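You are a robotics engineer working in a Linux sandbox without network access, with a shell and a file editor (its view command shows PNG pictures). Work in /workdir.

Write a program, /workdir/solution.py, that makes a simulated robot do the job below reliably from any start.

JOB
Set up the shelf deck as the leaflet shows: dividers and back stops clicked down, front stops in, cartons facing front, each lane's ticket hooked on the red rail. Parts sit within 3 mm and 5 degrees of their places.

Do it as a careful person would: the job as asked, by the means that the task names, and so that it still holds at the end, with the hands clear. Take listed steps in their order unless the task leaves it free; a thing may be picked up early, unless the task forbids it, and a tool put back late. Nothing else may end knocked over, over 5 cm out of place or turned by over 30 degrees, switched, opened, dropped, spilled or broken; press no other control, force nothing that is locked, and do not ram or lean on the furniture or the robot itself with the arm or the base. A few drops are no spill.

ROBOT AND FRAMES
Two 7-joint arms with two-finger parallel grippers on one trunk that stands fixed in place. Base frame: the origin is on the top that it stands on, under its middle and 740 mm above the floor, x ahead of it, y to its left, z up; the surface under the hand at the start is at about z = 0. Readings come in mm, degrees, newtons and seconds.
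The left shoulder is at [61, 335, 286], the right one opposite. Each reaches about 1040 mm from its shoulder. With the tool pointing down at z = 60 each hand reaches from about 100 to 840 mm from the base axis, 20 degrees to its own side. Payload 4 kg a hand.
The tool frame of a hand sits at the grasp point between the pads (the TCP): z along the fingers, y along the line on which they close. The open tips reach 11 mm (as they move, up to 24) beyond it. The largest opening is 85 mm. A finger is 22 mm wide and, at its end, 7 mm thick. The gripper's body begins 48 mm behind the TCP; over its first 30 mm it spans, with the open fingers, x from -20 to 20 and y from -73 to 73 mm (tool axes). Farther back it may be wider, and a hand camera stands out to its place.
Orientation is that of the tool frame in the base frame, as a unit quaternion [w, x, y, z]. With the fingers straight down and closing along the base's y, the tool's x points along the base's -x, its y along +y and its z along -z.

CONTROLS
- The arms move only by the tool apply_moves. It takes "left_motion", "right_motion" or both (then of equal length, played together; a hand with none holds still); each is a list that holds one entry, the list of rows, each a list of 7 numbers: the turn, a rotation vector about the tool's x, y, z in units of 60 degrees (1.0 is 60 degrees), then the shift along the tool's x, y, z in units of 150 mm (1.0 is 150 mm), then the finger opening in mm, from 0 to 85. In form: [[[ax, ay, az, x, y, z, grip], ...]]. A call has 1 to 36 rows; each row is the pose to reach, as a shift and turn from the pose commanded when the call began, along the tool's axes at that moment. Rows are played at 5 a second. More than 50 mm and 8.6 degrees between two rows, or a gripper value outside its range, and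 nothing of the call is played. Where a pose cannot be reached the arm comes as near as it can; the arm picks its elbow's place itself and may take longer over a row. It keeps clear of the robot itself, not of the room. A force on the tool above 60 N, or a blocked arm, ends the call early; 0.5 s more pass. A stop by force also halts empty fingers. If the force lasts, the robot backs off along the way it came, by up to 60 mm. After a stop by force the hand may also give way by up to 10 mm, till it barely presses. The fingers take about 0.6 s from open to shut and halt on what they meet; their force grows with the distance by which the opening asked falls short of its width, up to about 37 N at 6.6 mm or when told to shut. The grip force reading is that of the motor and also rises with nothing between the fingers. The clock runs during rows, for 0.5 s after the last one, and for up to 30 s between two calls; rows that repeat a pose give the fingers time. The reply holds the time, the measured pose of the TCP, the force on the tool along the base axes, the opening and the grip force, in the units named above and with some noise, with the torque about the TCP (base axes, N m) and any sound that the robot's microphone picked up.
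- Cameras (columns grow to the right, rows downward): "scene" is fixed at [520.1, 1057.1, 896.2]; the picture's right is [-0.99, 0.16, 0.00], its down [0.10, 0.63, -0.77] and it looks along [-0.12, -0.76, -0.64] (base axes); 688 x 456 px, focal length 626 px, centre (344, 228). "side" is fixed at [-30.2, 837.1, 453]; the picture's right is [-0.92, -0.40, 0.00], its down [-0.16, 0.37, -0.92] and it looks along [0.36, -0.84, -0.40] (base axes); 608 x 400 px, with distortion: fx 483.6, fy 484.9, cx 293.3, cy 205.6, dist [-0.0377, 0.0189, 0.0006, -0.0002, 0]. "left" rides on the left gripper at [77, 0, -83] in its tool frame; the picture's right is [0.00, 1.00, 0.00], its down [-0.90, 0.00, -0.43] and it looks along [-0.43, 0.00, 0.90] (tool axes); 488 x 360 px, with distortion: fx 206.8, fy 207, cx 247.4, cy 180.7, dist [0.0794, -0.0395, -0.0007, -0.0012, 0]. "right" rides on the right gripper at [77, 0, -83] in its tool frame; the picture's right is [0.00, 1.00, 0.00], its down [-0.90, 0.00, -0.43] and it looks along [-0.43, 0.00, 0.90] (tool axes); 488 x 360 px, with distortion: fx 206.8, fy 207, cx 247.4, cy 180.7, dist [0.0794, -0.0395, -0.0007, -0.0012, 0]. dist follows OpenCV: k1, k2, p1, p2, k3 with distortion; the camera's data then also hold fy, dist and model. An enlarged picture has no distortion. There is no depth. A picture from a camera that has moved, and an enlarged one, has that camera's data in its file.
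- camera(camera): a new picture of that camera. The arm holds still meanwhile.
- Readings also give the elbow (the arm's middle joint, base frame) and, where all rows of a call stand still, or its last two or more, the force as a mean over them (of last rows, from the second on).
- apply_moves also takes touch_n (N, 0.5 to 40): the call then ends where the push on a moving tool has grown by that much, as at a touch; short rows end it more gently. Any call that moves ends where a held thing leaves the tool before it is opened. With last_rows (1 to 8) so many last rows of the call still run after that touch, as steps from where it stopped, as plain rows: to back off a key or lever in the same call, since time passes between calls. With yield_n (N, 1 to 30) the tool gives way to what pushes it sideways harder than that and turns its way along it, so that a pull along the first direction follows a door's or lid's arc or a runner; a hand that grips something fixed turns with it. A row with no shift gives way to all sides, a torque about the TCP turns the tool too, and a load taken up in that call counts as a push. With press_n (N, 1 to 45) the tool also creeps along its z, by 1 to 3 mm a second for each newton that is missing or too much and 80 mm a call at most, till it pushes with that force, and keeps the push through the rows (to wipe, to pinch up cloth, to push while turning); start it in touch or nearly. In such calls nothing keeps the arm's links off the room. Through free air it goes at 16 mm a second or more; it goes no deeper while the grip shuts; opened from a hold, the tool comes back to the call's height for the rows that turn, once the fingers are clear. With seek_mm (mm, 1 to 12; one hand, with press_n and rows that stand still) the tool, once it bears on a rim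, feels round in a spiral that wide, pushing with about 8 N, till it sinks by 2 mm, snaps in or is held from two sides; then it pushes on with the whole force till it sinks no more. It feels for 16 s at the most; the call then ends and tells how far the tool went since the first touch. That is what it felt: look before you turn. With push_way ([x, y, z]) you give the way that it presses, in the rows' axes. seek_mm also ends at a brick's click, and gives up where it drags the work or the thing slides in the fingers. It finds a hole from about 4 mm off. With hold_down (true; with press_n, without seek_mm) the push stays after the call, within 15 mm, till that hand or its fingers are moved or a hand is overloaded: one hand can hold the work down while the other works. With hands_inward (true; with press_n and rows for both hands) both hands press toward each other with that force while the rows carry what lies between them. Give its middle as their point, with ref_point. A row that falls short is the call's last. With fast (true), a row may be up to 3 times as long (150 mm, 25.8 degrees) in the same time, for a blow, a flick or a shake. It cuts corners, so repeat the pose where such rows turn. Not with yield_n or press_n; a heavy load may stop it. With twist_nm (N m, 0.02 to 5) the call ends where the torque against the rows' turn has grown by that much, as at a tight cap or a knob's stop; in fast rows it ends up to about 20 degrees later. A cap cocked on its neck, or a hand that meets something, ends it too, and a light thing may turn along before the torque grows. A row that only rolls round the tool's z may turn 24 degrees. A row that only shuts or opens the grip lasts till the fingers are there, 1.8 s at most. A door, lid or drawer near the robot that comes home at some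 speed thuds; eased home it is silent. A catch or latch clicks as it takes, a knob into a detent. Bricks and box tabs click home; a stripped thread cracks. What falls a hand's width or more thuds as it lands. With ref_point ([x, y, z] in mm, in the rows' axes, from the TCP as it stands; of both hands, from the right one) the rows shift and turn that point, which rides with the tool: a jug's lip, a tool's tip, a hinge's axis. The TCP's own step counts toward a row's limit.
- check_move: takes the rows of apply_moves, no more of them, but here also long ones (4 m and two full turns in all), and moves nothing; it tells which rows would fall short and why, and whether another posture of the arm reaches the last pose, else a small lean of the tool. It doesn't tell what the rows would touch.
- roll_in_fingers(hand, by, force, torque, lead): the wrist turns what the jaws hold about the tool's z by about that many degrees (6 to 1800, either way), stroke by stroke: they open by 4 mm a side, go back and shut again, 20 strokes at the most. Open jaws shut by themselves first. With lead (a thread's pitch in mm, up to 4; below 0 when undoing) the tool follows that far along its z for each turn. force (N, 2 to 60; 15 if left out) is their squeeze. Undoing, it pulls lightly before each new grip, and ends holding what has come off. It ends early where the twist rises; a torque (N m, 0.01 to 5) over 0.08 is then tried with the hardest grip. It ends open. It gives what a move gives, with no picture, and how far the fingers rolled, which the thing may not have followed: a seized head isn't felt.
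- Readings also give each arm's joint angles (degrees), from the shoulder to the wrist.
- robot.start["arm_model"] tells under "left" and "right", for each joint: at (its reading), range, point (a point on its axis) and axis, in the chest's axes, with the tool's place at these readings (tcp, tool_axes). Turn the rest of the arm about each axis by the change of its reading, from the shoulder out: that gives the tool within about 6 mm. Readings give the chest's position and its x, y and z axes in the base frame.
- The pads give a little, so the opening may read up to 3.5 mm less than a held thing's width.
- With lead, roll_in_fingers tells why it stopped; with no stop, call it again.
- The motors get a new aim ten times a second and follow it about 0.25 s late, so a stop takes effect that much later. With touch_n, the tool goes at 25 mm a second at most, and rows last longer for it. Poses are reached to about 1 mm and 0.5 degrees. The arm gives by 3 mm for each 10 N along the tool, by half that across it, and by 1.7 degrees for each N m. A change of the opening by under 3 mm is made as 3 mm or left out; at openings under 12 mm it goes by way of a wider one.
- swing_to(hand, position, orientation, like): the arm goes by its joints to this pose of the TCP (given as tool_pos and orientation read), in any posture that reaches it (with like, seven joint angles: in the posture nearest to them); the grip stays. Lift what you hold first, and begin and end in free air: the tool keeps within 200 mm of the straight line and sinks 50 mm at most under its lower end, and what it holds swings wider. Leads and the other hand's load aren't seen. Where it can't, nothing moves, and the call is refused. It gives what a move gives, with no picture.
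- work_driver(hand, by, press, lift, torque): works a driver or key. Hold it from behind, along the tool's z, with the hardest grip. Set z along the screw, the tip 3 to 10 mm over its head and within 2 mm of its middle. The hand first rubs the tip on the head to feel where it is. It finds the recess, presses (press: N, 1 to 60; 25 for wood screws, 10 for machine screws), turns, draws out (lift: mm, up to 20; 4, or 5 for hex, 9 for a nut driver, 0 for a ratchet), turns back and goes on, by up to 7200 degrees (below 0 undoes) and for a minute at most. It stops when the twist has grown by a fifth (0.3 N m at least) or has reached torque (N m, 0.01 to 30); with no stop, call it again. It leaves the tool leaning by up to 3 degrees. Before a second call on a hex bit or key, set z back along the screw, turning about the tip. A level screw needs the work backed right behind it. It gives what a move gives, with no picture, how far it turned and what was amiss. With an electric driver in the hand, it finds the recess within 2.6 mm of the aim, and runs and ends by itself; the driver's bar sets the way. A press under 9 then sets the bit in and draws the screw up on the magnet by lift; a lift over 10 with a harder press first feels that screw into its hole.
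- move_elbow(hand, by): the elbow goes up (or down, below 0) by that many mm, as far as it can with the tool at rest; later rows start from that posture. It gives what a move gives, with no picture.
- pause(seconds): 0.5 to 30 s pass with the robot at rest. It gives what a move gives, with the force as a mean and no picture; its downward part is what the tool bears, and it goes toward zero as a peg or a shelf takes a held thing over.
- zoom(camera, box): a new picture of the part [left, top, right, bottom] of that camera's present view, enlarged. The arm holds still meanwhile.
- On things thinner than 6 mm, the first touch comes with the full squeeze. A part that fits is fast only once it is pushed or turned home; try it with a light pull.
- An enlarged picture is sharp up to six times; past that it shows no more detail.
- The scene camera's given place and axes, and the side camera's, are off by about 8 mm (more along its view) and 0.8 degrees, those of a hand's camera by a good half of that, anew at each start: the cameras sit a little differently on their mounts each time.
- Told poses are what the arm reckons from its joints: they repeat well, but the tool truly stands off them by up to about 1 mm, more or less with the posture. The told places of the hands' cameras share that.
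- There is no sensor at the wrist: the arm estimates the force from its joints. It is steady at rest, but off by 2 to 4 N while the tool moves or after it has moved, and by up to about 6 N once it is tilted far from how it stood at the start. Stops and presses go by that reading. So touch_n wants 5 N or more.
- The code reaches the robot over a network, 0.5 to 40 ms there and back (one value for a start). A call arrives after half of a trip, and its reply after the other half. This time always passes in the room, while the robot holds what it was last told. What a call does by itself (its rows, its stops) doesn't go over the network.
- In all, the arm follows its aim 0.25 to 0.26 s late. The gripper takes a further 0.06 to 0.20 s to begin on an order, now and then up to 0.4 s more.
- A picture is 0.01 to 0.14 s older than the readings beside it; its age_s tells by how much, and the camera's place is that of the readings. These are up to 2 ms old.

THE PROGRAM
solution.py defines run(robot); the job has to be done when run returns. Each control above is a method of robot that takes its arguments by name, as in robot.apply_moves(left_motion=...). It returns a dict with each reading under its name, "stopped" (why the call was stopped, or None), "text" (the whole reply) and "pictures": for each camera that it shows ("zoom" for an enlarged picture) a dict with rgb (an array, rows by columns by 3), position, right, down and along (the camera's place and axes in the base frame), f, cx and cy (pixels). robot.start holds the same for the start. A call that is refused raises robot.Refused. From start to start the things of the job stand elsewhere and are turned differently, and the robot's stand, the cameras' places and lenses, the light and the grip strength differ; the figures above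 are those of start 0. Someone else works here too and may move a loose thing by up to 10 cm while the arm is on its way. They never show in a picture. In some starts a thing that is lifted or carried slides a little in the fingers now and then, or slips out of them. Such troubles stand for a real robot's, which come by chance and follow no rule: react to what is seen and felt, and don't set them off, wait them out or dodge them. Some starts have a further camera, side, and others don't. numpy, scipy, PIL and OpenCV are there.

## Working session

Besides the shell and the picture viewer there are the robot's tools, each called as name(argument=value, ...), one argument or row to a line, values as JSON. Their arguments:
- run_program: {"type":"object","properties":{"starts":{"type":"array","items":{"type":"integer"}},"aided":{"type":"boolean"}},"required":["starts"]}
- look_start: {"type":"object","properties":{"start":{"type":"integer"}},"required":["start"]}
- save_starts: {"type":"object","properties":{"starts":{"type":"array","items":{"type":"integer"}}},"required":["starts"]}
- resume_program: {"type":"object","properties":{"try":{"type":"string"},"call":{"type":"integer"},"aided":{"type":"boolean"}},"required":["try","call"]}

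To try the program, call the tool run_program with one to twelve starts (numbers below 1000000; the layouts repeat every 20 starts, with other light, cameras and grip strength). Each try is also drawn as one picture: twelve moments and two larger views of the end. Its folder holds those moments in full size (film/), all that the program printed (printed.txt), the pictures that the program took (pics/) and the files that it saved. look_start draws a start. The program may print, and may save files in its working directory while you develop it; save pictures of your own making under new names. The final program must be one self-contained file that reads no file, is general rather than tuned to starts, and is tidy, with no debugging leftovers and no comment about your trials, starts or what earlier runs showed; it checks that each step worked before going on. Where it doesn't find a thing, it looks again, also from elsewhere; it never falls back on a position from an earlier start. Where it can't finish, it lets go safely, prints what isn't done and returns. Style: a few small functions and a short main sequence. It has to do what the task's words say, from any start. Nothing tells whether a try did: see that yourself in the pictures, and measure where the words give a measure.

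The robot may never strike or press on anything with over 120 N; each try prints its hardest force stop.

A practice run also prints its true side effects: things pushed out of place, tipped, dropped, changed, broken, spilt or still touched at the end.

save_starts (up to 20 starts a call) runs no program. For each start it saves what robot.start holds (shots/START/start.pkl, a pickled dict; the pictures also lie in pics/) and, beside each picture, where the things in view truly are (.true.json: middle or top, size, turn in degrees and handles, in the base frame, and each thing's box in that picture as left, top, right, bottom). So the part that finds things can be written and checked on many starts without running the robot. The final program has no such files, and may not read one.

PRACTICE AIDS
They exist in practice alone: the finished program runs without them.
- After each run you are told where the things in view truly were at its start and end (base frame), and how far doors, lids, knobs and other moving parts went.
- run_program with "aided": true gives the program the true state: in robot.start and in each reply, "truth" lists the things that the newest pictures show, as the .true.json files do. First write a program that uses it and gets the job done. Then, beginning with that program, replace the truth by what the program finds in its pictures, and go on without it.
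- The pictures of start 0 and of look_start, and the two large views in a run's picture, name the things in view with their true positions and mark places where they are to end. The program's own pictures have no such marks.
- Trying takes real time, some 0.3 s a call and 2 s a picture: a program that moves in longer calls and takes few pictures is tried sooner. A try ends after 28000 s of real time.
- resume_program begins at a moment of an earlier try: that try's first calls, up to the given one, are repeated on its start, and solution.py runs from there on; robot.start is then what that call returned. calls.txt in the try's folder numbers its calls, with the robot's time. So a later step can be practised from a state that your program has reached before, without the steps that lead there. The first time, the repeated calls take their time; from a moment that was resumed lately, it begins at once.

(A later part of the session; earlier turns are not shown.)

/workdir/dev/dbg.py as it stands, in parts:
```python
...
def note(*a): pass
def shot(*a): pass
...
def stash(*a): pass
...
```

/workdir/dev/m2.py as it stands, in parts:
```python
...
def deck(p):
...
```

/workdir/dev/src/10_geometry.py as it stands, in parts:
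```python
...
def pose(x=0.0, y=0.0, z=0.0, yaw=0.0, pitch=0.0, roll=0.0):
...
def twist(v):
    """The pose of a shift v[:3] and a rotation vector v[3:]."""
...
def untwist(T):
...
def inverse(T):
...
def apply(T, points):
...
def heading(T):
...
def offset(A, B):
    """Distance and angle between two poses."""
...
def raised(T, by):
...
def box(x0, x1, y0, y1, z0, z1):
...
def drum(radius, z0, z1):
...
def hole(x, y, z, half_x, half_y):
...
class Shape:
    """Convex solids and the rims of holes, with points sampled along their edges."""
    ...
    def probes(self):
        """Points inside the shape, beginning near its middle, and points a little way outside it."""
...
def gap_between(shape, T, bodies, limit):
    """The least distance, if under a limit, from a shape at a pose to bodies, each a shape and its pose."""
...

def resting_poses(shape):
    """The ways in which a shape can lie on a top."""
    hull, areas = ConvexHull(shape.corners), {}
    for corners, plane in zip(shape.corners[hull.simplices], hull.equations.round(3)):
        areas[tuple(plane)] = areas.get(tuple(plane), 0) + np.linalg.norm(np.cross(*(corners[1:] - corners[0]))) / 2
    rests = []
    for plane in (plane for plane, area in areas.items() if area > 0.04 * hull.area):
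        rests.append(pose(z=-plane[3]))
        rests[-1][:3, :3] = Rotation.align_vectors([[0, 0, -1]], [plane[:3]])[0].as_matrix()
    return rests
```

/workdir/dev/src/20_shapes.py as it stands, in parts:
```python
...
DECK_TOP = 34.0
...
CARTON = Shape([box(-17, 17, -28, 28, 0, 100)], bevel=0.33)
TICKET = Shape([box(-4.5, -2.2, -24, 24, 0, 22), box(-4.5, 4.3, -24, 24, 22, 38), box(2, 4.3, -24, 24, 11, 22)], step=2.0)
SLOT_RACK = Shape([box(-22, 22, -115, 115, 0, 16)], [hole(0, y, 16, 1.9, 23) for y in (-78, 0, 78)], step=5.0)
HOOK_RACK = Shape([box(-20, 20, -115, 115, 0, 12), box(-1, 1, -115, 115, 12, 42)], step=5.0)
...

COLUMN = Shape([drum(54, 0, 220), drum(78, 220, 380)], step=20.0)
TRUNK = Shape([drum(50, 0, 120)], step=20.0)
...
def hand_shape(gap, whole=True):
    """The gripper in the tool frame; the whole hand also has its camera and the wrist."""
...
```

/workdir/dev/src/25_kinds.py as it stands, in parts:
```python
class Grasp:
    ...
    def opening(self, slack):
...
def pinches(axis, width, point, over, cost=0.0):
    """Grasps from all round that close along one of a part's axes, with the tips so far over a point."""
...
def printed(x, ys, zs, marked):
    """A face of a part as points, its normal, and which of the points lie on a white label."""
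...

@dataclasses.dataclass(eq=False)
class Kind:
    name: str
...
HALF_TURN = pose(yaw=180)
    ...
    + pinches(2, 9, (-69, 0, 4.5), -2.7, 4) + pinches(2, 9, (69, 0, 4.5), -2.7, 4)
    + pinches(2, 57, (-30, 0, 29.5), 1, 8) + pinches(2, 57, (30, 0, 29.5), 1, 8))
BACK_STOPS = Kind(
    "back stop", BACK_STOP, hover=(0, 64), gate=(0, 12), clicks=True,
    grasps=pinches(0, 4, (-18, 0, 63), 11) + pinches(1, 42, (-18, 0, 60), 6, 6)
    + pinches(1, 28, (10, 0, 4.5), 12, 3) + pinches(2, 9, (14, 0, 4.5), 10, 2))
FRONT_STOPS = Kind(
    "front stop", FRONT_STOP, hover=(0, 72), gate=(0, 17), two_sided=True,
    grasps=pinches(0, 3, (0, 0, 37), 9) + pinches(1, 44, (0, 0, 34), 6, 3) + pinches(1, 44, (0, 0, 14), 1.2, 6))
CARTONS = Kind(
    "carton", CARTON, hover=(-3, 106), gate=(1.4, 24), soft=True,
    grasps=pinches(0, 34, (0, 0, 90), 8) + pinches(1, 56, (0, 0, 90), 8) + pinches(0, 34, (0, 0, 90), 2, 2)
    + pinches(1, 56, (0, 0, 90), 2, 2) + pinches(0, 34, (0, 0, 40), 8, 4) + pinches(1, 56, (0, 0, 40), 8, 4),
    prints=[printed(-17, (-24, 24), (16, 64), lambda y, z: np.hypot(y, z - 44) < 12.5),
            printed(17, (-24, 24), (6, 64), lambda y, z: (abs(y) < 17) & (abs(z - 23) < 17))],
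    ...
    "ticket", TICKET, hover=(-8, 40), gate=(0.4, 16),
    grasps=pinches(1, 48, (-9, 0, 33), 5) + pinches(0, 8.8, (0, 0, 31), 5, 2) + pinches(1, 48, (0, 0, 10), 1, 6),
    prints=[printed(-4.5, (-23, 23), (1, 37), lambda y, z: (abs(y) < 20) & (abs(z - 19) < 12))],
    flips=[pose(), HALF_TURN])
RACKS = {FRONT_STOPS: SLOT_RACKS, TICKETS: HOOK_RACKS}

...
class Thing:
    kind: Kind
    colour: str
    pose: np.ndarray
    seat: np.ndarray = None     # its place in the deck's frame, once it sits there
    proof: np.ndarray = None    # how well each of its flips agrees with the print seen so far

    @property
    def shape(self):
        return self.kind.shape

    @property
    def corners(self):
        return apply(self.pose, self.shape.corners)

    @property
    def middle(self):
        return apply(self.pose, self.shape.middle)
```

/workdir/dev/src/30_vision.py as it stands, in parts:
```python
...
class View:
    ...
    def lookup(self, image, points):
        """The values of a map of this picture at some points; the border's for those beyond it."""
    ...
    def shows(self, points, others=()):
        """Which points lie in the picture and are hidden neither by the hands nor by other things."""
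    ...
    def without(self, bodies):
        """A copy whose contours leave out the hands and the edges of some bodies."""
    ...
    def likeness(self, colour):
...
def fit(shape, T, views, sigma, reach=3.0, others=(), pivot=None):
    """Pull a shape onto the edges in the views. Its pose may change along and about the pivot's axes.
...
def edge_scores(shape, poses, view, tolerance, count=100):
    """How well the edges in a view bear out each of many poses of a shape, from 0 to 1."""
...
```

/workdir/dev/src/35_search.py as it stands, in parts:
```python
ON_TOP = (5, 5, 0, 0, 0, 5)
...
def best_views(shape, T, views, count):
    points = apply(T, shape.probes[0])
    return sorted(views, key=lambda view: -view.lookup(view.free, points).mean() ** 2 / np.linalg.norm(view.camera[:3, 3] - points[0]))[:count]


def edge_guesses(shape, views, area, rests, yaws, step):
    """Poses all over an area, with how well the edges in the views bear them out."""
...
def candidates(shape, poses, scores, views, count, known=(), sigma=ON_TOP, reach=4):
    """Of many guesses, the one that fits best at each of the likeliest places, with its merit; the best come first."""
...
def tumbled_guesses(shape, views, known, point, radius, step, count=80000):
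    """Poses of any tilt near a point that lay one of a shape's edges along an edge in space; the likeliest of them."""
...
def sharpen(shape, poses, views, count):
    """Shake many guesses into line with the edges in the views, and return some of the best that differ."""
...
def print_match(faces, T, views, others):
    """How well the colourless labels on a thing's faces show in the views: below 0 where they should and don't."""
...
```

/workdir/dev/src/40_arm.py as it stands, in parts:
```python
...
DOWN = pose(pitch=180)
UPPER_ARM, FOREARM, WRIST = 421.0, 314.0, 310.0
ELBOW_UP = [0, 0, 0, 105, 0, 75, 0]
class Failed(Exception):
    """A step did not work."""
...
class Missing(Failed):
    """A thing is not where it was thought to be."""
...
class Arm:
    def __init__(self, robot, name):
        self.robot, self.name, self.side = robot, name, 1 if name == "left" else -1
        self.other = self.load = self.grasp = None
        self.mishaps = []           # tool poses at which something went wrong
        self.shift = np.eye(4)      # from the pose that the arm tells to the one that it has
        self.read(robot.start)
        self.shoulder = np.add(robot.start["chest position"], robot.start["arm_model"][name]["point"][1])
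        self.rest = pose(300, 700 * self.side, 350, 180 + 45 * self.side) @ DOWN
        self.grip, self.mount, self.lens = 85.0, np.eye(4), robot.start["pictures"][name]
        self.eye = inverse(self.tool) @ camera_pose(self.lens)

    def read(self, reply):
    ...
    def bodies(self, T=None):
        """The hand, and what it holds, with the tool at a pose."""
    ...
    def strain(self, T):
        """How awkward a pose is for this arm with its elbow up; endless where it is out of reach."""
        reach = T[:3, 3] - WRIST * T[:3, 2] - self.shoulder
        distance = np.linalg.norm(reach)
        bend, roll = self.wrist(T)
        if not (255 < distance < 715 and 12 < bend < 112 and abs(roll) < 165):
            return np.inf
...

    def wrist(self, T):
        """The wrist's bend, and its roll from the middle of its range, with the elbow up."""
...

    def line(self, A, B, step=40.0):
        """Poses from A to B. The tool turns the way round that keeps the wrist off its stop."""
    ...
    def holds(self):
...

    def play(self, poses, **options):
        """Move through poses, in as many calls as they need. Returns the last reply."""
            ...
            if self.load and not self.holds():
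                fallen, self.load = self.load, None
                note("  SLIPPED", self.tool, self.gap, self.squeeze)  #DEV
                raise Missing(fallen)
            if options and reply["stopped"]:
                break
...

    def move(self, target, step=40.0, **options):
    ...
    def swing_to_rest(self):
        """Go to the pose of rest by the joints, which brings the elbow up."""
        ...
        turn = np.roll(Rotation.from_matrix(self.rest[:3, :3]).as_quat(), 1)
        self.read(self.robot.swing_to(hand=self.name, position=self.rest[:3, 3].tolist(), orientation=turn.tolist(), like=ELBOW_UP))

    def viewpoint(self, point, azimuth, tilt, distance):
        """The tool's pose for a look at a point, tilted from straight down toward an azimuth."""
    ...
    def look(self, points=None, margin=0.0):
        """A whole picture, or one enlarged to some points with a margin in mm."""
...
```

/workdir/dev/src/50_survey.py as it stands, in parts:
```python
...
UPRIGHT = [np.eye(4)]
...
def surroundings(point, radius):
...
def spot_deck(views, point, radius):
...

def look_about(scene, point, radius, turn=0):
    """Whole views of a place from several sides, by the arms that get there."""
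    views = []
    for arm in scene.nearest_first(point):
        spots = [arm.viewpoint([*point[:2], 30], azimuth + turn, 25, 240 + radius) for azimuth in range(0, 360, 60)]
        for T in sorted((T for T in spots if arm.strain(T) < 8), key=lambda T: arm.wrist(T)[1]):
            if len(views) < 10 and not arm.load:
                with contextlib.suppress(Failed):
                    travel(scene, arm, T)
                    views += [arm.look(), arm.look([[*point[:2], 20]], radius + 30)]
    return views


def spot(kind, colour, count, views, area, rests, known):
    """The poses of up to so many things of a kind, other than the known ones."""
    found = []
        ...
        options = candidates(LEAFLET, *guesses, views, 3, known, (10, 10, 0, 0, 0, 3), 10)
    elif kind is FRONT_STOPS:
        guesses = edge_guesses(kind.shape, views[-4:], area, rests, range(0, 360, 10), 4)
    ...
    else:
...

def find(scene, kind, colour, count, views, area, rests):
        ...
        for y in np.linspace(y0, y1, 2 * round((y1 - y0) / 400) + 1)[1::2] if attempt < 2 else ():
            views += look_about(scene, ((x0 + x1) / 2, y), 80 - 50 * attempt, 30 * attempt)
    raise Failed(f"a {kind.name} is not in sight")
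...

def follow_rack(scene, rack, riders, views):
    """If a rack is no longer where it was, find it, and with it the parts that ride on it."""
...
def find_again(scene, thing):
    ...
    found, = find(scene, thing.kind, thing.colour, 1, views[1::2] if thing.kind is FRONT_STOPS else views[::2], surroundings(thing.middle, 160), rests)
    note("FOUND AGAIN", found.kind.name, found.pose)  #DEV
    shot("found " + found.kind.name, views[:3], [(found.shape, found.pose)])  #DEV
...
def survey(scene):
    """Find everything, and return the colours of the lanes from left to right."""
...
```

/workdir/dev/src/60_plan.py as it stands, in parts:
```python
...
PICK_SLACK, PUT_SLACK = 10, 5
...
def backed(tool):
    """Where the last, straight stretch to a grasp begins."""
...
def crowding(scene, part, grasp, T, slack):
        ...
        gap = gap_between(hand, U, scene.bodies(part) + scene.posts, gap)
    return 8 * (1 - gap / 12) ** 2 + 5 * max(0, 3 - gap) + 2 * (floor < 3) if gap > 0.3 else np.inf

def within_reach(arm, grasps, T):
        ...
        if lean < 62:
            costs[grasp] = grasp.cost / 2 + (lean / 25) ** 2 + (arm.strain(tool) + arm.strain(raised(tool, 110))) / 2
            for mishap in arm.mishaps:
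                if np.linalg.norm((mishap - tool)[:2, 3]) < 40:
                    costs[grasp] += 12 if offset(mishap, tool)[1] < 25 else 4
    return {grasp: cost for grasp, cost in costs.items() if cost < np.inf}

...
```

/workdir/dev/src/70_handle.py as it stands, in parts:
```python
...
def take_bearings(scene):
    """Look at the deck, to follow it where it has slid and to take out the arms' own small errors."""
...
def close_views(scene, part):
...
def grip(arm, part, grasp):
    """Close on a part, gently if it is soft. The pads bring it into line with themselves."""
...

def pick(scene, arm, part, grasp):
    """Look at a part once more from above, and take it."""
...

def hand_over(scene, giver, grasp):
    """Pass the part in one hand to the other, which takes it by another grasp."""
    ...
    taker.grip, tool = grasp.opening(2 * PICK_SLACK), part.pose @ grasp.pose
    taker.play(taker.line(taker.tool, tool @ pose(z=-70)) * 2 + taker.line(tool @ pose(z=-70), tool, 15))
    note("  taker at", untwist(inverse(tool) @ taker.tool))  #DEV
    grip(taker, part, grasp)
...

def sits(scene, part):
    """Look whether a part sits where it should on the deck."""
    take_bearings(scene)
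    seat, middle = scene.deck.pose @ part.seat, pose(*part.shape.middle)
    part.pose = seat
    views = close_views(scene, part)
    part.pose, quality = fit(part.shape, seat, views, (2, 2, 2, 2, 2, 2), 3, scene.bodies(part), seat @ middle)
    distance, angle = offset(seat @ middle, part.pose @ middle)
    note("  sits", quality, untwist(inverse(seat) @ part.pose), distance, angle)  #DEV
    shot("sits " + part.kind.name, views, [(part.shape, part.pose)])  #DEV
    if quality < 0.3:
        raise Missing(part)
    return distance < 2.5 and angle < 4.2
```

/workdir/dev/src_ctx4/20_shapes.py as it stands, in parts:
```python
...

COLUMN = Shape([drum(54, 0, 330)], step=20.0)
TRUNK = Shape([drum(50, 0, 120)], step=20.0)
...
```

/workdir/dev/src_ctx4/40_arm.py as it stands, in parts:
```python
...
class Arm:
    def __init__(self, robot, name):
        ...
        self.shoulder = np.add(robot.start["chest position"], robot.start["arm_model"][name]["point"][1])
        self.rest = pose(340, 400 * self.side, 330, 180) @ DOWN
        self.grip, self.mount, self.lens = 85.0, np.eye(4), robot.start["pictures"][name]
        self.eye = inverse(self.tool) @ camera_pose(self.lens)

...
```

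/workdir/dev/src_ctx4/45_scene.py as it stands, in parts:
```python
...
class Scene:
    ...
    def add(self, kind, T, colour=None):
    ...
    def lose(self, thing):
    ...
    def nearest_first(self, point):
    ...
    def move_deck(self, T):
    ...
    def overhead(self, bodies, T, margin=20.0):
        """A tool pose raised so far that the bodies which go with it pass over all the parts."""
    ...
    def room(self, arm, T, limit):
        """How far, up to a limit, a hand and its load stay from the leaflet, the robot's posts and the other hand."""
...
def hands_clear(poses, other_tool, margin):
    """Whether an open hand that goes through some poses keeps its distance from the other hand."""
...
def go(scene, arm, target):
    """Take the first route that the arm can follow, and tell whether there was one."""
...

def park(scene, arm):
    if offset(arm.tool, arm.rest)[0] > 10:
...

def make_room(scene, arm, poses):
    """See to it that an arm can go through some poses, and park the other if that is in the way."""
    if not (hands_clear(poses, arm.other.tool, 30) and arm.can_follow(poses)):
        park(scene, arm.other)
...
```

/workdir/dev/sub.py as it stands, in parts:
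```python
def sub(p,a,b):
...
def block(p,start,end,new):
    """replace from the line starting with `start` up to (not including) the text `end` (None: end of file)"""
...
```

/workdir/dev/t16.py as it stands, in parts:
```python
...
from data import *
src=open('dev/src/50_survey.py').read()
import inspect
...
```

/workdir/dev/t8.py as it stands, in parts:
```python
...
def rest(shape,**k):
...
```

View /workdir/view/a.png

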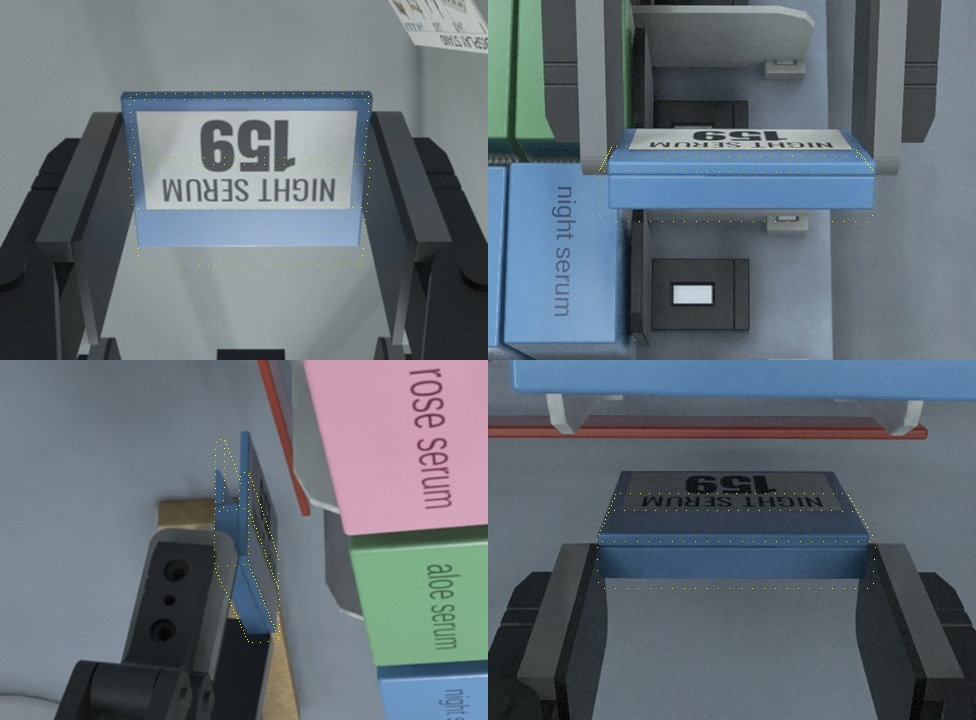

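```bash
cd /workdir; cp -r dev/src dev/src_ctx5; cat dev/sub.py; cat dev/se.py; cat dev/t23.py; cat dev/resume.py | head -60; cat dev/ev.py
```

```text
def sub(p,a,b):
    p='/workdir/dev/src/'+p; s=open(p).read(); assert s.count(a)==1,(p,a,s.count(a)); open(p,'w').write(s.replace(a,b))
def block(p,start,end,new):
    """replace from the line starting with `start` up to (not including) the text `end` (None: end of file)"""
    p='/workdir/dev/src/'+p; s=open(p).read(); assert s.count(start)==1,(p,start,s.count(start)); i=s.index(start)
    j=len(s) if end is None else s.index(end,i+len(start)); open(p,'w').write(s[:i]+new+s[j:])
"""offline work on stashed searches"""
from st import *
def search(path):
    d=pickle.load(open(path,'rb')); s=int(re.search(r'start(\d+)',path).group(1))
    sc=Scene(NS(start=pickle.load(open(f'/workdir/shots/{s%20}/start.pkl','rb'))))
    for n,c,T,seat in d['things']: sc.add(KINDS[n],T,c).seat=seat
    sc.deck=sc.things[0]; views=[]
    for v in d['views']:
        w=View.__new__(View); w.f,w.centre=v['f'],v['centre']; w.rgb=cv2.imdecode(v['png'],1); w.valid=cv2.imdecode(v['valid'],0)
        w.log=cv2.GaussianBlur(np.log(w.rgb.astype(np.float32)+15),(0,0),0.8); w.arm=NS(mount=np.eye(4)); w.told=v['camera']; w.edge_maps={}
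        w.hands=[(hand_shape(round(g),whole=bool(k)),T) for k,(g,T) in enumerate(zip(v['gaps'],v['tools']))]; views.append(w)
    n,c,T=d['thing']; return sc,Thing(KINDS[n],c,T),views
def case(name):
    r,s,c=name.split('/') if name.count('/')==2 else ['017']+name.split('/')
    fs=sorted(glob.glob(f'/workdir/runs/{r}_start{s}/search*.pkl'),key=lambda f:int(re.search(r'search(\d+)',f).group(1)))
    return next(f for f in fs if int(re.search(r'search(\d+)',f).group(1))>=int(c))
def crop(view,point,radius,items=(),size=244):
    u,v=view.project(point); r=radius*view.scale(point); k=size/(2*r)
    im=cv2.warpAffine((255*(view.rgb/255.)**0.75).astype(np.uint8),np.array([[k,0,size/2-k*u],[0,k,size/2-k*v]]),(size,size),flags=cv2.INTER_CUBIC)
    for shape,T in items:
        ok=shape.seen_from(apply(inverse(T),view.camera[:3,3]))
        for a,b in np.rint((view.project(apply(T,shape.points[ok]))-[u,v])*k+size/2).astype(int):
            if 0<=a<size and 0<=b<size: im[b,a]=(255,255,0)
    return im
def label(im,t): cv2.putText(im,t,(2,12),0,0.42,(255,255,255),1); return im
def sheet(ims,cols,path='/workdir/view/a.png'):
    ims=list(ims); ims+=[0*ims[0]]*(-len(ims)%cols)
    cv2.imwrite(path,np.vstack([np.hstack(ims[k:k+cols]) for k in range(0,len(ims),cols)])[...,::-1])
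if __name__=='__main__':
    ims=[]
    for name in sys.argv[1:]:
        sc,t,views=search(case(name)); z=views[1::2]
        ims+=[label(cv2.resize((255*(v.rgb/255.)**0.75).astype(np.uint8),(406,300)),name+' '+t.kind.name+' '+str(t.colour)) for v in (z[0],z[len(z)//2])]
    sheet(ims,4)
from se import *
def hunt(sc,t,views,radius,step):
    known=sc.bodies(); t0=time.time()
    news=[v.without(known) for v in views]
    P=tumbled_guesses(t.shape,news,known,t.middle,radius,step); t1=time.time()
    if not len(P): return [],''
    B=sharpen(t.shape,P,news,6); t2=time.time()
    out=[]
    for T in B:
        U,q=fit(t.shape,T,views,(3,3,3,5,5,5),3,known,T@pose(*t.shape.middle))
        e=np.mean([edge_scores(t.shape,U[None],v,1.5)[0] for v in news])
        out.append((q*e,q,e,U))
    return sorted(out,key=lambda o:-o[0]),'%.1f %.1f %.1f'%(t1-t0,t2-t1,time.time()-t2)
if __name__=='__main__':
    ims=[]
    for name in sys.argv[1:]:
        sc,t,views=search(case(name)); z=views[1::2]
        out,tm=hunt(sc,t,z,130,2)
        print(name,t.kind.name,tm,' '.join('%.2f/%.2f'%o[1:3] for o in out[:4]),show(out[0][3]) if out else '',flush=True)
        if out:
            T=out[0][3]; m=apply(T,t.shape.middle)
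            ims+=[label(crop(v,m,np.linalg.norm(t.shape.half)+15,[(t.shape,T)],200),name) for v in best_views(t.shape,T,z,2)]
    sheet(ims,8)
"""resume.py RUN_DIR CALL [extra.py]: builds solution.py so that it goes on from the state saved at that call"""
import sys, pickle, subprocess, base64, re
run, call = sys.argv[1], int(sys.argv[2])
st = pickle.load(open(f'/workdir/runs/{run}/state{call:03d}.pkl', 'rb'))
for l in st['lens']: l['rgb'] = l['rgb'].shape
s = int(re.search(r'start(\d+)', run).group(1))
start = pickle.load(open(f'/workdir/shots/{s % 20}/start.pkl', 'rb'))
st['model'] = {k: start[k] for k in ('arm_model', 'chest position')}
open('/workdir/dev/_resume.py', 'w').write(f'''
import base64
_ST = _pickle.loads(base64.b64decode({base64.b64encode(pickle.dumps(st))!r}))
_run = run
def survey(scene):
    kinds = {{k.name: k for k in globals().values() if isinstance(k, Kind)}}
    for a, m, e, s in zip(scene.arms, _ST["mounts"], _ST["eyes"], _ST["shoulders"]):
        a.mount, a.eye, a.shoulder = m, e, s
    for a, s in zip(scene.arms, _ST["shifts"]):
        a.correct(s)
    for n, c, T, seat in _ST["things"]:
        scene.add(kinds[n], T, c).seat = seat
    scene.deck = scene.things[0]
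    return _ST["lanes"]
def run(robot):
    reply = robot.pause(seconds=0.5)
    for l in _ST["lens"]: l["rgb"] = np.zeros(l["rgb"], np.uint8)
    robot.start = dict(reply, pictures=dict(zip(("left", "right"), _ST["lens"])), **_ST["model"])
    _STATE["calls"] = {call} + 1
    _run(robot)
''')
subprocess.run(['sh', '/workdir/dev/build.sh', 'dev/_resume.py'] + sys.argv[3:])
"""ev.py RUNPREFIX...: one line per step that had any trouble"""
import sys, glob, re
num=lambda s:[float(v) for v in re.findall(r'-?\d+\.?\d*',s)]
SHORT={'is not where it was':'MISS','finds no way':'NOWAY','does not get there':'NOGET','was held up':'HELDUP','there is no way':'BLOCKED','does not go in':'NOTIN','does not click':'NOCLICK','not in sight':'UNSEEN','sit right':'NOTSIT','awkwardly':'AWKWARD','cannot meet':'NOMEET'}
for d in [d for a in sys.argv[1:] for d in sorted(glob.glob(f'/workdir/runs/{a}'+'*'*('_' not in a)))]:
    steps=[]; cur=[]; name=''
    for l in open(d+'/log.txt').read().splitlines():
        m=re.match(r'\s*\d+ (c\d+)\s+[\d.]+ (.*)',l)
        if not m: continue
        c,b=m.group(1),m.group(2).strip(); w=b.split()[0]; v=num(b)
        if w=='plan':
            name=re.match(r'plan (.*?) \[',b).group(1).replace(' None','').replace(' grey','').replace(' black','')
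            cur.append('%s%s%.0f%s'%(c+':' if not cur else '',re.search('left|right',b).group(0)[0].upper(),num(b.split('total')[1])[0],'H'*('HANDOVER' in b)))
        elif w in('DROPPED','SLIPPED'): cur.append('%s(%.0f,%.0f,%.0f)'%(w[:4],*v[:3]))
        elif w=='FOUND': cur.append('%s:found(%.0f,%.0f,%.0f p%.0f r%.0f)'%(c,*v[:3],*v[4:6]))
        elif w=='ASIDE': cur.append('ASIDE-'+b.split()[1])
        elif w=='SOUGHT': cur.append('seek')
        elif w=='STOPPED' and 'it sank' not in b and 'held thing left' not in b: cur.append(c+':STOP['+b[8:70]+']')
        elif w=='TROUBLE':
            k=next((s for k,s in SHORT.items() if k in b),b)
            if 'deck' in b: k+='-deck'
            if not(k=='MISS' and cur and cur[-1][:4] in('DROP','SLIP')): cur.append(k)
        elif w=='seen' and v[0]<.5: cur.append('seen%.2f'%v[0])
        elif w=='grip' and (v[1]<3 or v[0]<1.5): cur.append('empty')
        elif w=='MOVED' and (max(map(abs,v[1:3]))>2 or abs(v[3])>.6): cur.append('deck(%.0f,%.0f,%.1f)'%tuple(v[1:4]))
        elif w=='FAILED': steps.append((name,cur+['**FAILED**'])); cur=[]
        elif w=='sits' and v[0]>=.3 and v[7]<2.5 and v[8]<4.2: steps.append((name,cur+['ok'])); cur=[]
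    if cur: steps.append((name,cur+['**END**']))
    print('==',d.split('/')[-1])
    for n,s in steps:
        if len([e for e in s if e!='seek'])>2 or s[-1]!='ok': print(' ',n+':',' '.join(s))
```

```bash
cd /workdir/dev; cat > /tmp/e1.py <<'EOF'
import sys; sys.path.insert(0,'/workdir/dev')
from sub import *
# shapes, kinds
sub('20_shapes.py','''TICKET = Shape([box(-4.5, -2.2, -24, 24, 0, 22), box(-4.5, 4.3, -24, 24, 22, 38), box(2, 4.3, -24, 24, 11, 22)], step=2.0)''',
'''TICKET = Shape([box(-4.5, -2.2, -24, 24, 0, 22), box(-4.5, 4.3, -24, 24, 22, 38), box(2, 4.3, -24, 24, 11, 22)],
               [apply(pose(-4.55, pitch=-90), hole(15.2, 0, 0, 12.6, 21.4))], step=2.0)''')
sub('20_shapes.py','COLUMN = Shape([drum(54, 0, 220), drum(78, 220, 380)], step=20.0)','COLUMN = Shape([drum(54, 0, 330)], step=20.0)')
sub('25_kinds.py','''    + pinches(2, 57, (-30, 0, 29.5), 1, 8) + pinches(2, 57, (30, 0, 29.5), 1, 8))''',
'''    + pinches(2, 57, (-30, 0, 29.5), 1, 8) + pinches(2, 57, (30, 0, 29.5), 1, 8)
    + pinches(1, 3, (-58, 0, 38), 10, 10) + pinches(1, 3, (58, 0, 38), 10, 10))''')
sub('25_kinds.py','''    + pinches(1, 28, (10, 0, 4.5), 12, 3) + pinches(2, 9, (14, 0, 4.5), 10, 2))''',
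'''    + pinches(1, 28, (10, 0, 4.5), 12, 3) + pinches(2, 9, (14, 0, 4.5), 10, 2) + pinches(1, 42, (-18, 0, 30), 2, 8))''')
sub('25_kinds.py','''pinches(1, 44, (0, 0, 14), 1.2, 6))''','''pinches(1, 44, (0, 0, 14), 1.2, 6)
    + pinches(0, 3, (0, 0, 23), 0, 8) + pinches(2, 46, (0, 0, 23), 1.2, 10))''')
sub('25_kinds.py','''pinches(1, 56, (0, 0, 40), 8, 4),''','''pinches(1, 56, (0, 0, 40), 8, 4)
    + pinches(0, 34, (0, 0, 12), 6, 8) + pinches(1, 56, (0, 0, 12), 6, 8),''')
block('25_kinds.py','''    grasps=pinches(1, 48, (-9, 0, 33), 5)''','RACKS =','''    grasps=pinches(1, 48, (-9, 0, 33), 5) + pinches(0, 8.8, (0, 0, 31), 5, 2) + pinches(1, 48, (0, 0, 10), 1, 6)
    + pinches(1, 48, (0, 0, 28), 1, 8) + pinches(2, 38, (-1, 0, 19), 2, 10),
    prints=[printed(-4.5, (-20, 20), (4, 37), lambda y, z: z < 27.8)], flips=[pose(), HALF_TURN])
''')
sub('25_kinds.py','''    proof: np.ndarray = None ''','''    origin: np.ndarray = None   # where it was last taken from
    proof: np.ndarray = None ''')
# arm
sub('40_arm.py','''        self.rest = pose(300, 700 * self.side, 350, 180 + 45 * self.side) @ DOWN
''','''        self.rest = pose(340, 400 * self.side, 330, 180) @ DOWN
        self.aside = pose(300, 700 * self.side, 350, 180 + 45 * self.side) @ DOWN
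''')
block('40_arm.py','''        reach = T[:3, 3] - WRIST * T[:3, 2] - self.shoulder
        distance = np.linalg.norm(reach)
        bend, roll = self.wrist(T)''','    def wrist(self','''        x, y, z = spine = (T[:3, 3] - np.outer([120, 220, WRIST], T[:3, 2])).T
        distance = np.linalg.norm(spine[:, -1] - self.shoulder)
        column = np.hypot(x - self.shoulder[0], abs(y) - abs(self.shoulder[1]))[z < 420].min(initial=999)
        trunk = np.hypot(x - 25 + z / 4, y).min()
        bend, roll = self.wrist(T)
        if not (255 < distance < 715 and 12 < bend < 112 and abs(roll) < 165 and column > 122 and trunk > 75):
            return np.inf
        excess = [(self.side * roll - 100) / 40, (-self.side * roll - 60) / 40, (bend - 90) / 15, (30 - bend) / 12,
                  (300 - distance) / 30, (distance - 620) / 60, (-self.side * T[1, 3] - 50) / 150,
                  (160 - column) / 20, (130 - trunk) / 25]
        return (np.maximum(excess, 0) ** 2).sum()

    def risk(self, T):
        """The cost of a pose near those at which something went wrong; endless after two mishaps like it."""
        angles = [offset(mishap, T)[1] for mishap in self.mishaps if np.linalg.norm((mishap - T)[:2, 3]) < 40]
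        alike = sum(angle < 25 for angle in angles)
        return 8 * alike + 4 * len(angles) if alike < 2 else np.inf

''')
sub('40_arm.py','''        self.read(self.robot.swing_to(hand=self.name, position=self.rest[:3, 3].tolist(), orientation=turn.tolist(), like=ELBOW_UP))
''','''        with contextlib.suppress(self.robot.Refused):
            self.read(self.robot.swing_to(hand=self.name, position=self.rest[:3, 3].tolist(), orientation=turn.tolist(), like=ELBOW_UP))
        if self.load and not self.holds():
            self.drop()
''')
sub('40_arm.py','''                fallen, self.load = self.load, None
                note("  SLIPPED", self.tool, self.gap, self.squeeze)  #DEV
                raise Missing(fallen)
''','''                self.drop()
''')
sub('40_arm.py','''    def play(self, poses''','''    def drop(self):
        fallen, self.load = self.load, None
        note("  SLIPPED", self.tool, self.gap, self.squeeze)  #DEV
        raise Missing(fallen)

    def play(self, poses''')
block('45_scene.py','def park(scene','def make_room','''def unwind(scene, arm):
    if offset(arm.tool, arm.rest)[0] > 10:
        go(scene, arm, arm.rest)
    arm.swing_to_rest()
    note("  unwound", arm.name, arm.joints)  #DEV


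def park(scene, arm):
    if offset(arm.tool, arm.aside)[0] > 10:
        unwind(scene, arm)
        go(scene, arm, arm.aside)


def travel(scene, arm, target):
    """Go to a pose. Where that fails, get the other arm out of the way, and then this one into its plain posture."""
    for remedy, hindrance in ((park, arm.other), (unwind, arm)):
        if go(scene, arm, target):
            return
        remedy(scene, hindrance)
    if not go(scene, arm, target):
        arm.mishaps.append(target)
        raise Failed(f"the {arm.name} arm finds no way")


''')
# plan
sub('60_plan.py','''            costs[grasp] = grasp.cost / 2 + (lean / 25) ** 2 + (arm.strain(tool) + arm.strain(raised(tool, 110))) / 2
            for mishap in arm.mishaps:
                if np.linalg.norm((mishap - tool)[:2, 3]) < 40:
                    costs[grasp] += 12 if offset(mishap, tool)[1] < 25 else 4
''','''            strain = (arm.strain(tool) + arm.strain(raised(tool, 110))) / 2
            costs[grasp] = grasp.cost / 2 + (lean / 25) ** 2 + strain + arm.risk(tool)
''')
sub('60_plan.py','''    return 8 * (1 - gap / 12) ** 2 + 5 * max(0, 3 - gap) + 2 * (floor < 3) if gap > 0.3 else np.inf''',
'''    outside = max(0, np.abs(apply(inverse(scene.deck.pose) @ tool, hand_shape(85, False).corners)[:, 1]).max() - 440)
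    return 8 * (1 - gap / 12) ** 2 + 5 * max(0, 3 - gap) + 2 * (floor < 3) + outside / 10 if gap > 0.3 else np.inf''')
# handle
block('70_handle.py','def pick(scene','def hand_over','''def reach_for(arm, part, tool):
    """Open the fingers as told and feel the way down to a pose at a part."""
    arm.play([raised(backed(tool), (arm.tool - backed(tool))[2, 3])] * 2)
    arm.play(arm.line(arm.tool, backed(tool), 10) + arm.line(backed(tool), tool, 5), touch_n=12)
    note("  at", untwist(inverse(tool) @ arm.tool), arm.force)  #DEV
    if offset(arm.tool, tool)[0] > 3:
        arm.mishaps.append(tool)
        arm.move(backed(arm.tool), 10)
        raise Missing(part)


def pick(scene, arm, part, grasp, onward=None):
    """Look at a part once more from above and take it, if the arm can then get on to a further pose."""
    arm.grip = 85
    tool = part.pose @ grasp.pose
    travel(scene, arm, scene.overhead([(hand_shape(grasp.opening(PICK_SLACK)), backed(tool))], backed(tool)))
    way = [raised(arm.tool, 30)] + arm.line(arm.tool, backed(tool)) + [tool]
    make_room(scene, arm, way)
    if onward is not None and not arm.risk(onward):
        A, B = (raised(T, 200 - min(tool[2, 3], onward[2, 3])) for T in (tool, onward))
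        make_room(scene, arm, way + [A] + arm.line(A, B) + [onward], 0)
    view = arm.look(part.corners, 25)
    T, quality = fit(part.shape, part.pose, [view], (3, 3, 0.3, 0.2, 0.2, 3), 3.5, scene.bodies(part), pose(*part.middle))
    note("  seen", quality, T[:3, 3] - part.pose[:3, 3], offset(T, part.pose)[1])  #DEV
    shot("pick " + part.kind.name, [view], [(part.shape, T)])  #DEV
    if quality < 0.35:
        raise Missing(part)
    part.pose = part.origin = T
    arm.grip = grasp.opening(PICK_SLACK)
    reach_for(arm, part, T @ grasp.pose)
    grip(arm, part, grasp)
    arm.play(arm.line(arm.tool, raised(arm.tool, 24), 8))


''')
sub('70_handle.py','''    taker.play(taker.line(taker.tool, tool @ pose(z=-70)) * 2 + taker.line(tool @ pose(z=-70), tool, 15))
''','''    before = tool @ pose(z=-70)
    taker.play(taker.line(taker.tool, before) + [before] + taker.line(before, tool, 15))
''')
sub('45_scene.py','def make_room(scene, arm, poses):','def make_room(scene, arm, poses, margin=30):')
sub('45_scene.py','hands_clear(poses, arm.other.tool, 30) and arm.can_follow','hands_clear(poses, arm.other.tool, margin) and arm.can_follow')
sub('90_main.py','''        pick(scene, arm, part, grasp)''','''        pick(scene, arm, part, grasp, scene.deck.pose @ goal @ grasp.pose if final_grasp is grasp else None)''')
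sub('35_search.py','''-view.lookup(view.free, points).mean() ** 2 / np.linalg.norm''','''-view.lookup(view.free, points).mean() ** 2 * view.f / np.linalg.norm''')
EOF
python3 /tmp/e1.py; cat st.py; cat t21.py | head -50; cat lint.py
```

```text
"""offline scenes from saved states"""
import sys, re; sys.path.insert(0,'/workdir/dev')
from t13 import *
def state(run, call):
    st=pickle.load(open(f'/workdir/runs/{run}/state{call:03d}.pkl','rb')); s=int(re.search(r'start(\d+)',run).group(1))
    sc=Scene(NS(start=pickle.load(open(f'/workdir/shots/{s%20}/start.pkl','rb'))))
    for a,m,sh in zip(sc.arms,st['mounts'],st['shoulders']): a.mount=m; a.shoulder=sh; a.tool=a.rest
    for n,c,T,seat in st['things']: sc.add(KINDS[n],T,c).seat=seat
    sc.deck=sc.things[0]; return sc
def why(sc,part,grasp,T,slack):
    tool,hand=T@grasp.pose,hand_shape(grasp.opening(slack))
    return sorted((round(min(gap_between(hand,raised(tool,r),[(t.shape,t.pose)],30) for r in (0,30)),1),t.kind.name) for t in sc.things if t is not part)[:2]
from st import *
import json
for d in sorted(glob.glob(f'runs/{sys.argv[1]}_start*')):
    fs=sorted(glob.glob(d+'/state*.pkl')); 
    if not fs: continue
    s=int(d.split('start')[1]); sc=state(d[5:],int(fs[0][-7:-4])); out=set()
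    for f in glob.glob(f'shots/{s%20}/pics/*.true.json'):
        for t in json.load(open(f))['things']:
            if any(k in t['name'] for k in('carton','stop','divider','ticket','deck')) and abs(t['centre'][1]-sc.deck.pose[1,3])<470:
                e=min(np.linalg.norm(u.middle[:2]-t['centre'][:2]) for u in sc.things)
                if e>4: out.add((t['name'],*t['centre'],round(e)))
    print(s,out)
"""undefined / unused global names and attributes in solution.py"""
import ast, builtins, symtable, re, collections
src=open('/workdir/solution.py').read(); top=symtable.symtable(src,'s','exec')
defined={s.get_name() for s in top.get_symbols() if s.is_assigned() or s.is_imported() or s.is_namespace()}
used=set()
def walk(t):
    for s in t.get_symbols():
        if s.is_referenced() and (s.is_global() or t is top): used.add(s.get_name())
    for c in t.get_children(): walk(c)
walk(top)
print('undefined:',sorted(used-defined-set(dir(builtins))),'unused:',sorted(defined-used-{'run'}))
tree=ast.parse(src); attrs=collections.Counter(n.attr for n in ast.walk(tree) if isinstance(n,ast.Attribute) and isinstance(n.ctx,ast.Load))
print('unused members:',[f.name for c in tree.body if isinstance(c,ast.ClassDef) for f in c.body if isinstance(f,ast.FunctionDef) and not f.name.startswith('__') and not attrs[f.name]],
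      sorted({n.attr for n in ast.walk(tree) if isinstance(n,ast.Attribute) and isinstance(n.ctx,ast.Store) and not attrs[n.attr]}))
print('long lines:',[i+1 for i,l in enumerate(src.splitlines()) if len(l)>135 and '#DEV' not in l][:20])
```

```bash
cd /workdir/dev; cat > /tmp/e2.py <<'EOF'
import sys; sys.path.insert(0,'/workdir/dev')
from sub import *
block('45_scene.py','def travel(scene','def make_room','''def get_to(scene, arm, target):
    """Go to a pose. Where that fails, get the other arm out of the way, and then this one into its plain posture."""
    for remedy, hindrance in ((park, arm.other), (unwind, arm)):
        if go(scene, arm, target):
            return True
        remedy(scene, hindrance)
    return go(scene, arm, target)


def travel(scene, arm, target):
    if not get_to(scene, arm, target):
        arm.mishaps.append(target)
        raise Failed(f"the {arm.name} arm finds no way")


''')
block('50_survey.py','def look_about','def spot(kind','''def look_about(scene, point, radius, turn=0):
    """Whole views of a place from several sides, and views enlarged to a radius round it."""
    wholes, zooms = [], []
    for tilt, arm in itertools.product((25, 45), [arm for arm in scene.nearest_first(point) if not arm.load]):
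        spots = [arm.viewpoint(point, azimuth + turn, tilt, 250 + radius / 2) for azimuth in range(0, 360, 60)]
        spots = [T for T in spots if arm.strain(T) < 8 and gap_between(hand_shape(85), T, scene.bodies(), 15) >= 15]
        for T in sorted(spots, key=lambda T: arm.wrist(T)[1]):
            arm.grip = 85
            if len(wholes) < 5 and get_to(scene, arm, T):
                wholes.append(arm.look())
                zooms.append(arm.look([point], radius))
    return wholes, zooms


''')
block('50_survey.py','''    elif kind is FRONT_STOPS:''','''    else:''','''    elif colour is None:
        options = candidates(kind.shape, *edge_guesses(kind.shape, views[:4], area, rests, range(0, 360, 10), 4), views, 8, known)
''')
sub('50_survey.py','''            views += look_about(scene, ((x0 + x1) / 2, y), 80 - 50 * attempt, 30 * attempt)''','''            views += look_about(scene, ((x0 + x1) / 2, y, 30), 150 - 80 * attempt, 30 * attempt)[0]''')
block('50_survey.py','def follow_rack','def survey(scene)','')
sub('10_geometry.py','''def resting_poses(shape):''','''def lookalikes(shape):
    """The turns about its middle after which a shape takes up about the same room."""
    middle, turns = pose(*shape.middle), [twist(np.r_[0, 0, 0, v]) for v in Rotation.create_group("O").as_rotvec(degrees=True)]
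    return [middle @ T @ inverse(middle) for T in turns if np.abs(np.abs(T[:3, :3]) @ shape.half - shape.half).max() < 2]


def resting_poses(shape):''')
EOF
python3 /tmp/e2.py
cat > src/55_recover.py <<'EOF'
# ---------------------------------------------------------------- finding things again

FREELY = (3, 3, 3, 5, 5, 5)


def check_parts(scene, views):
    """Count as lost the parts that some views should show clearly, and don't."""
    for part in [t for t in scene.things if t.kind.grasps and not (t.kind.clicks and t.seat is not None)]:
        points, others = apply(part.pose, part.shape.points), scene.bodies(part)
        clear = [view for view in views if view.shows(points, others).mean() > 0.6][:4]
        if len(clear) > 1 and part not in [arm.load for arm in scene.arms]:
            quality = fit(part.shape, part.pose, clear, (2, 2, 0.5, 1, 1, 2), 3, others, pose(*part.middle))[1]
            note("   check", part.kind.name, part.middle, quality, len(clear))  #DEV
            if quality < 0.3:
                scene.lose(part)


def follow_rack(scene, part, views):
    """If the rack that a part rode on is no longer where it was, find it, and with it all its riders."""
    for rack in [t for t in scene.things if t.kind is RACKS.get(part.kind)]:
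        riders = [t for t in scene.things + [part] if gap_between(t.shape, t.pose, [(rack.shape, rack.pose)], 3) < 3]
        others = scene.bodies(*riders)
        if part in riders and fit(rack.shape, rack.pose, best_views(rack.shape, rack.pose, views, 3), ON_TOP, 3, others)[1] < 0.35:
            for T in spot(rack.kind, rack.colour, 1, views, surroundings(rack.middle, 130), UPRIGHT, others):
                shift = min((T, T @ HALF_TURN), key=lambda U: offset(U, rack.pose)[1]) @ inverse(rack.pose)
                note("MOVED rack", shift)  #DEV
                for thing in riders:
                    thing.pose = shift @ thing.pose


def judge(part, T, wholes, zooms, known):
    """Fit a part from a guess at its pose. Returns how well the views bear that out, and the pose."""
    shape, views = part.shape, best_views(part.shape, T, zooms + wholes, 5)
    T, quality = fit(shape, T, views, FREELY, 3, known, T @ pose(*shape.middle))
    inside = apply(T, shape.probes[0])
    depths = np.min([inside[:, 2]] + [other.distance(apply(inverse(U), inside)) for other, U in known], axis=0)
    if (depths < -1).mean() > 0.35 or gap_between(shape, T, known, apply(T, shape.corners)[:, 2].min()) > 6:
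        return 0.0, T
    merit = quality * np.mean([edge_scores(shape, T[None], view, 1.5)[0] for view in views])
    if part.colour not in (None, "grey"):
        merit *= min(1.0, 0.2 + 2 * np.mean([view.lookup(view.likeness(part.colour), inside) for view in wholes]))
    return merit, T


def likely_poses(scene, part, guesses, point, radius, wholes, zooms):
    """Poses at different places that a lost part may have, with their merits; the best come first."""
    shape, known = part.shape, scene.bodies()
    wholes, zooms = ([view.without(known) for view in views] for views in (wholes, zooms))
    views, area = (wholes, surroundings(point, 2 * radius)) if part.colour else (zooms, surroundings(point, radius))
    guesses = guesses + spot(part.kind, part.colour, 3, views, area, resting_poses(shape), scene.bodies())
    guesses += sharpen(shape, tumbled_guesses(shape, zooms, known, point, radius, max(1.2, radius / 65)), zooms, 6)
    found = []
    for merit, T in sorted((judge(part, T, wholes, zooms, known) for T in guesses), key=lambda pair: -pair[0]):
        if all(np.linalg.norm(apply(T, shape.middle) - apply(U, shape.middle)) > 25 for _, U in found):
            found.append((merit, T))
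    turned = [judge(part, found[0][1] @ turn, wholes, zooms, known) for turn in lookalikes(shape)]
    scores = [merit * (1 + np.tanh(print_match(part.kind.prints, T, zooms, known) / 2) / 2) for merit, T in turned]
    note("   likely", [merit for merit, _ in found], "turned", [merit for merit, _ in turned], scores)  #DEV
    return [turned[np.argmax(scores)]] + found[1:]


def settled(shape, T):
    """A measured pose, made true to the top or the deck if the shape lies flat on it."""
    for rest, level in itertools.product(resting_poses(shape), (0, DECK_TOP)):
        U = pose(yaw=heading(T @ inverse(rest)), z=level) @ rest
        U[:2, 3] += (apply(T, shape.middle) - apply(U, shape.middle))[:2]
        if np.linalg.norm(apply(T, shape.corners) - apply(U, shape.corners), axis=1).max() < 2.2:
            return U
    return T


def search(scene, part, point):
    """The pose of a lost part near a point, seen from afar and then from close by; None if it isn't there."""
    wholes, zooms = look_about(scene, point, 120)
    stash(scene, part, [v for pair in zip(wholes, zooms) for v in pair])  #DEV
    if len(wholes) < 2:
        return None
    follow_rack(scene, part, wholes)
    check_parts(scene, zooms)
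    guesses, radius = [T for T in (part.pose, part.origin) if T is not None], np.linalg.norm(part.shape.half) + 20
    for merit, T in likely_poses(scene, part, guesses, point, 130, wholes, zooms)[:2]:
        middle = apply(T, part.shape.middle)
        wholes, zooms = look_about(scene, middle, radius, 30) if merit > 0.08 else ([], [])
        if len(wholes) > 1:
            stash(scene, dataclasses.replace(part, pose=T), [v for pair in zip(wholes, zooms) for v in pair])  #DEV
            merit, T = likely_poses(scene, part, [T], middle, radius, wholes, zooms)[0]
            shot("found " + part.kind.name, zooms[:3], [(part.shape, T)])  #DEV
            if merit > 0.25:
                return settled(part.shape, T)


def find_again(scene, thing):
    """Find a thing that was moved or has fallen: first where it was, then all round that place."""
    ring = [apply(pose(*thing.middle[:2], 20, azimuth), [190, 0, 0]) for azimuth in range(0, 360, 60)]
    for point in [np.r_[thing.middle[:2], 20]] + sorted(ring, key=lambda point: abs(point[0] - scene.deck.pose[0, 3])):
        if thing is scene.deck:
            with contextlib.suppress(Failed):
                return scene.move_deck(spot_deck(look_about(scene, point, 150)[0], point, 130))
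        elif (T := search(scene, thing, point)) is not None:
            note("FOUND AGAIN", thing.kind.name, T)  #DEV
            found = scene.add(thing.kind, T, thing.colour)
            found.proof = np.eye(len(thing.kind.flips) or 1)[0]
            if thing.seat is not None and is_near(thing.kind, T, scene.deck.pose @ thing.seat):
                found.seat = thing.seat
            return
    raise Failed(f"a {thing.kind.name} is not in sight")
EOF
cat > /tmp/e3.py <<'EOF'
import sys; sys.path.insert(0,'/workdir/dev')
from sub import *
sub('25_kinds.py','''@dataclasses.dataclass(eq=False)
class Thing:''','''def is_near(kind, T, place):
    """Whether a part at a pose is well within the bounds of a place."""
    middle = pose(*kind.shape.middle)
    offsets = [offset(T @ middle, U @ middle) for U in [place] + kind.two_sided * [place @ HALF_TURN]]
    return any(distance < 2.5 and angle < 4.2 for distance, angle in offsets)


@dataclasses.dataclass(eq=False)
class Thing:''')
block('70_handle.py','def sits(',None,'''def sits(scene, part):
    """Look whether a part sits where it should on the deck."""
    take_bearings(scene)
    seat = part.pose = scene.deck.pose @ part.seat
    views = close_views(scene, part)
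    part.pose, quality = fit(part.shape, seat, views, (2, 2, 2, 2, 2, 2), 3, scene.bodies(part), seat @ pose(*part.shape.middle))
    note("  sits", quality, untwist(inverse(seat) @ part.pose), *offset(seat @ pose(*part.shape.middle), part.pose @ pose(*part.shape.middle)))  #DEV
    shot("sits " + part.kind.name, views, [(part.shape, part.pose)])  #DEV
    if quality < 0.3:
        raise Missing(part)
    return is_near(part.kind, part.pose, seat)
''')
EOF
python3 /tmp/e3.py; cd ..; sh dev/build.sh; python3 dev/lint.py; head -30 dev/t13.py
```

```text
1788 lines
undefined: [] unused: []
unused members: [] []
long lines: [544, 585, 843, 1075, 1737, 1739, 1778, 1779, 1785, 1786]
"""offline planning through all steps on the survey runs"""
import sys; sys.path.insert(0,'dev')
import dbg, warnings; warnings.filterwarnings('ignore')
from data import *
def show(v):
    if isinstance(v, np.ndarray) and v.shape == (4, 4): v = xyz(v)
    if isinstance(v, (np.ndarray, tuple, list)): return "[" + " ".join(show(a) for a in v) + "]"
    return "%.0f" % v if isinstance(v, (float, np.floating)) and abs(v)>=10 else "%.1f" % v if isinstance(v, (float, np.floating)) else str(v)
def nt(*a):
    if a[0]=='plan': print(' '.join(show(v) for v in a[1:]),end=' ')
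dbg.note=nt
KINDS={k.name:k for k in vars(dbg).values() if isinstance(k,Kind)}
def scene_of(s):
    cache=f'view/things_{s}.pkl'
    sc=Scene(NS(start=pickle.load(open(f'shots/{s}/start.pkl','rb'))))
    if not os.path.exists(cache):
        D,w,z=survey(s); sc.deck=sc.add(DECKS,D[0]); take_stock(sc,w['left'][:6]+w['right'])
        pickle.dump([(t.kind.name,t.colour,t.pose) for t in sc.things],open(cache,'wb')); sc.things=[]
    for n,c,T in pickle.load(open(cache,'rb')): sc.add(KINDS[n],T,c)
    sc.deck=sc.things[0]
    return sc
if __name__=='__main__':
  for s in map(int,sys.argv[1:]):
    sc=scene_of(s); print('==',s)
    for kind,colour,place in steps(LANE_COLOURS):
        seat=sc.deck.pose@place; t=time.time()
        parts = [t for t in sc.things if t.kind is kind and t.seat is None and colour in (None, t.colour)]
        goals = [(0, place)] + kind.two_sided * [(0, place @ HALF_TURN)] + kind.soft * [(6, raised(place, 14))]
        try: part=plan(sc,parts,goals).part
        except Failed as e: print(e,end=' '); part=parts[0]
```

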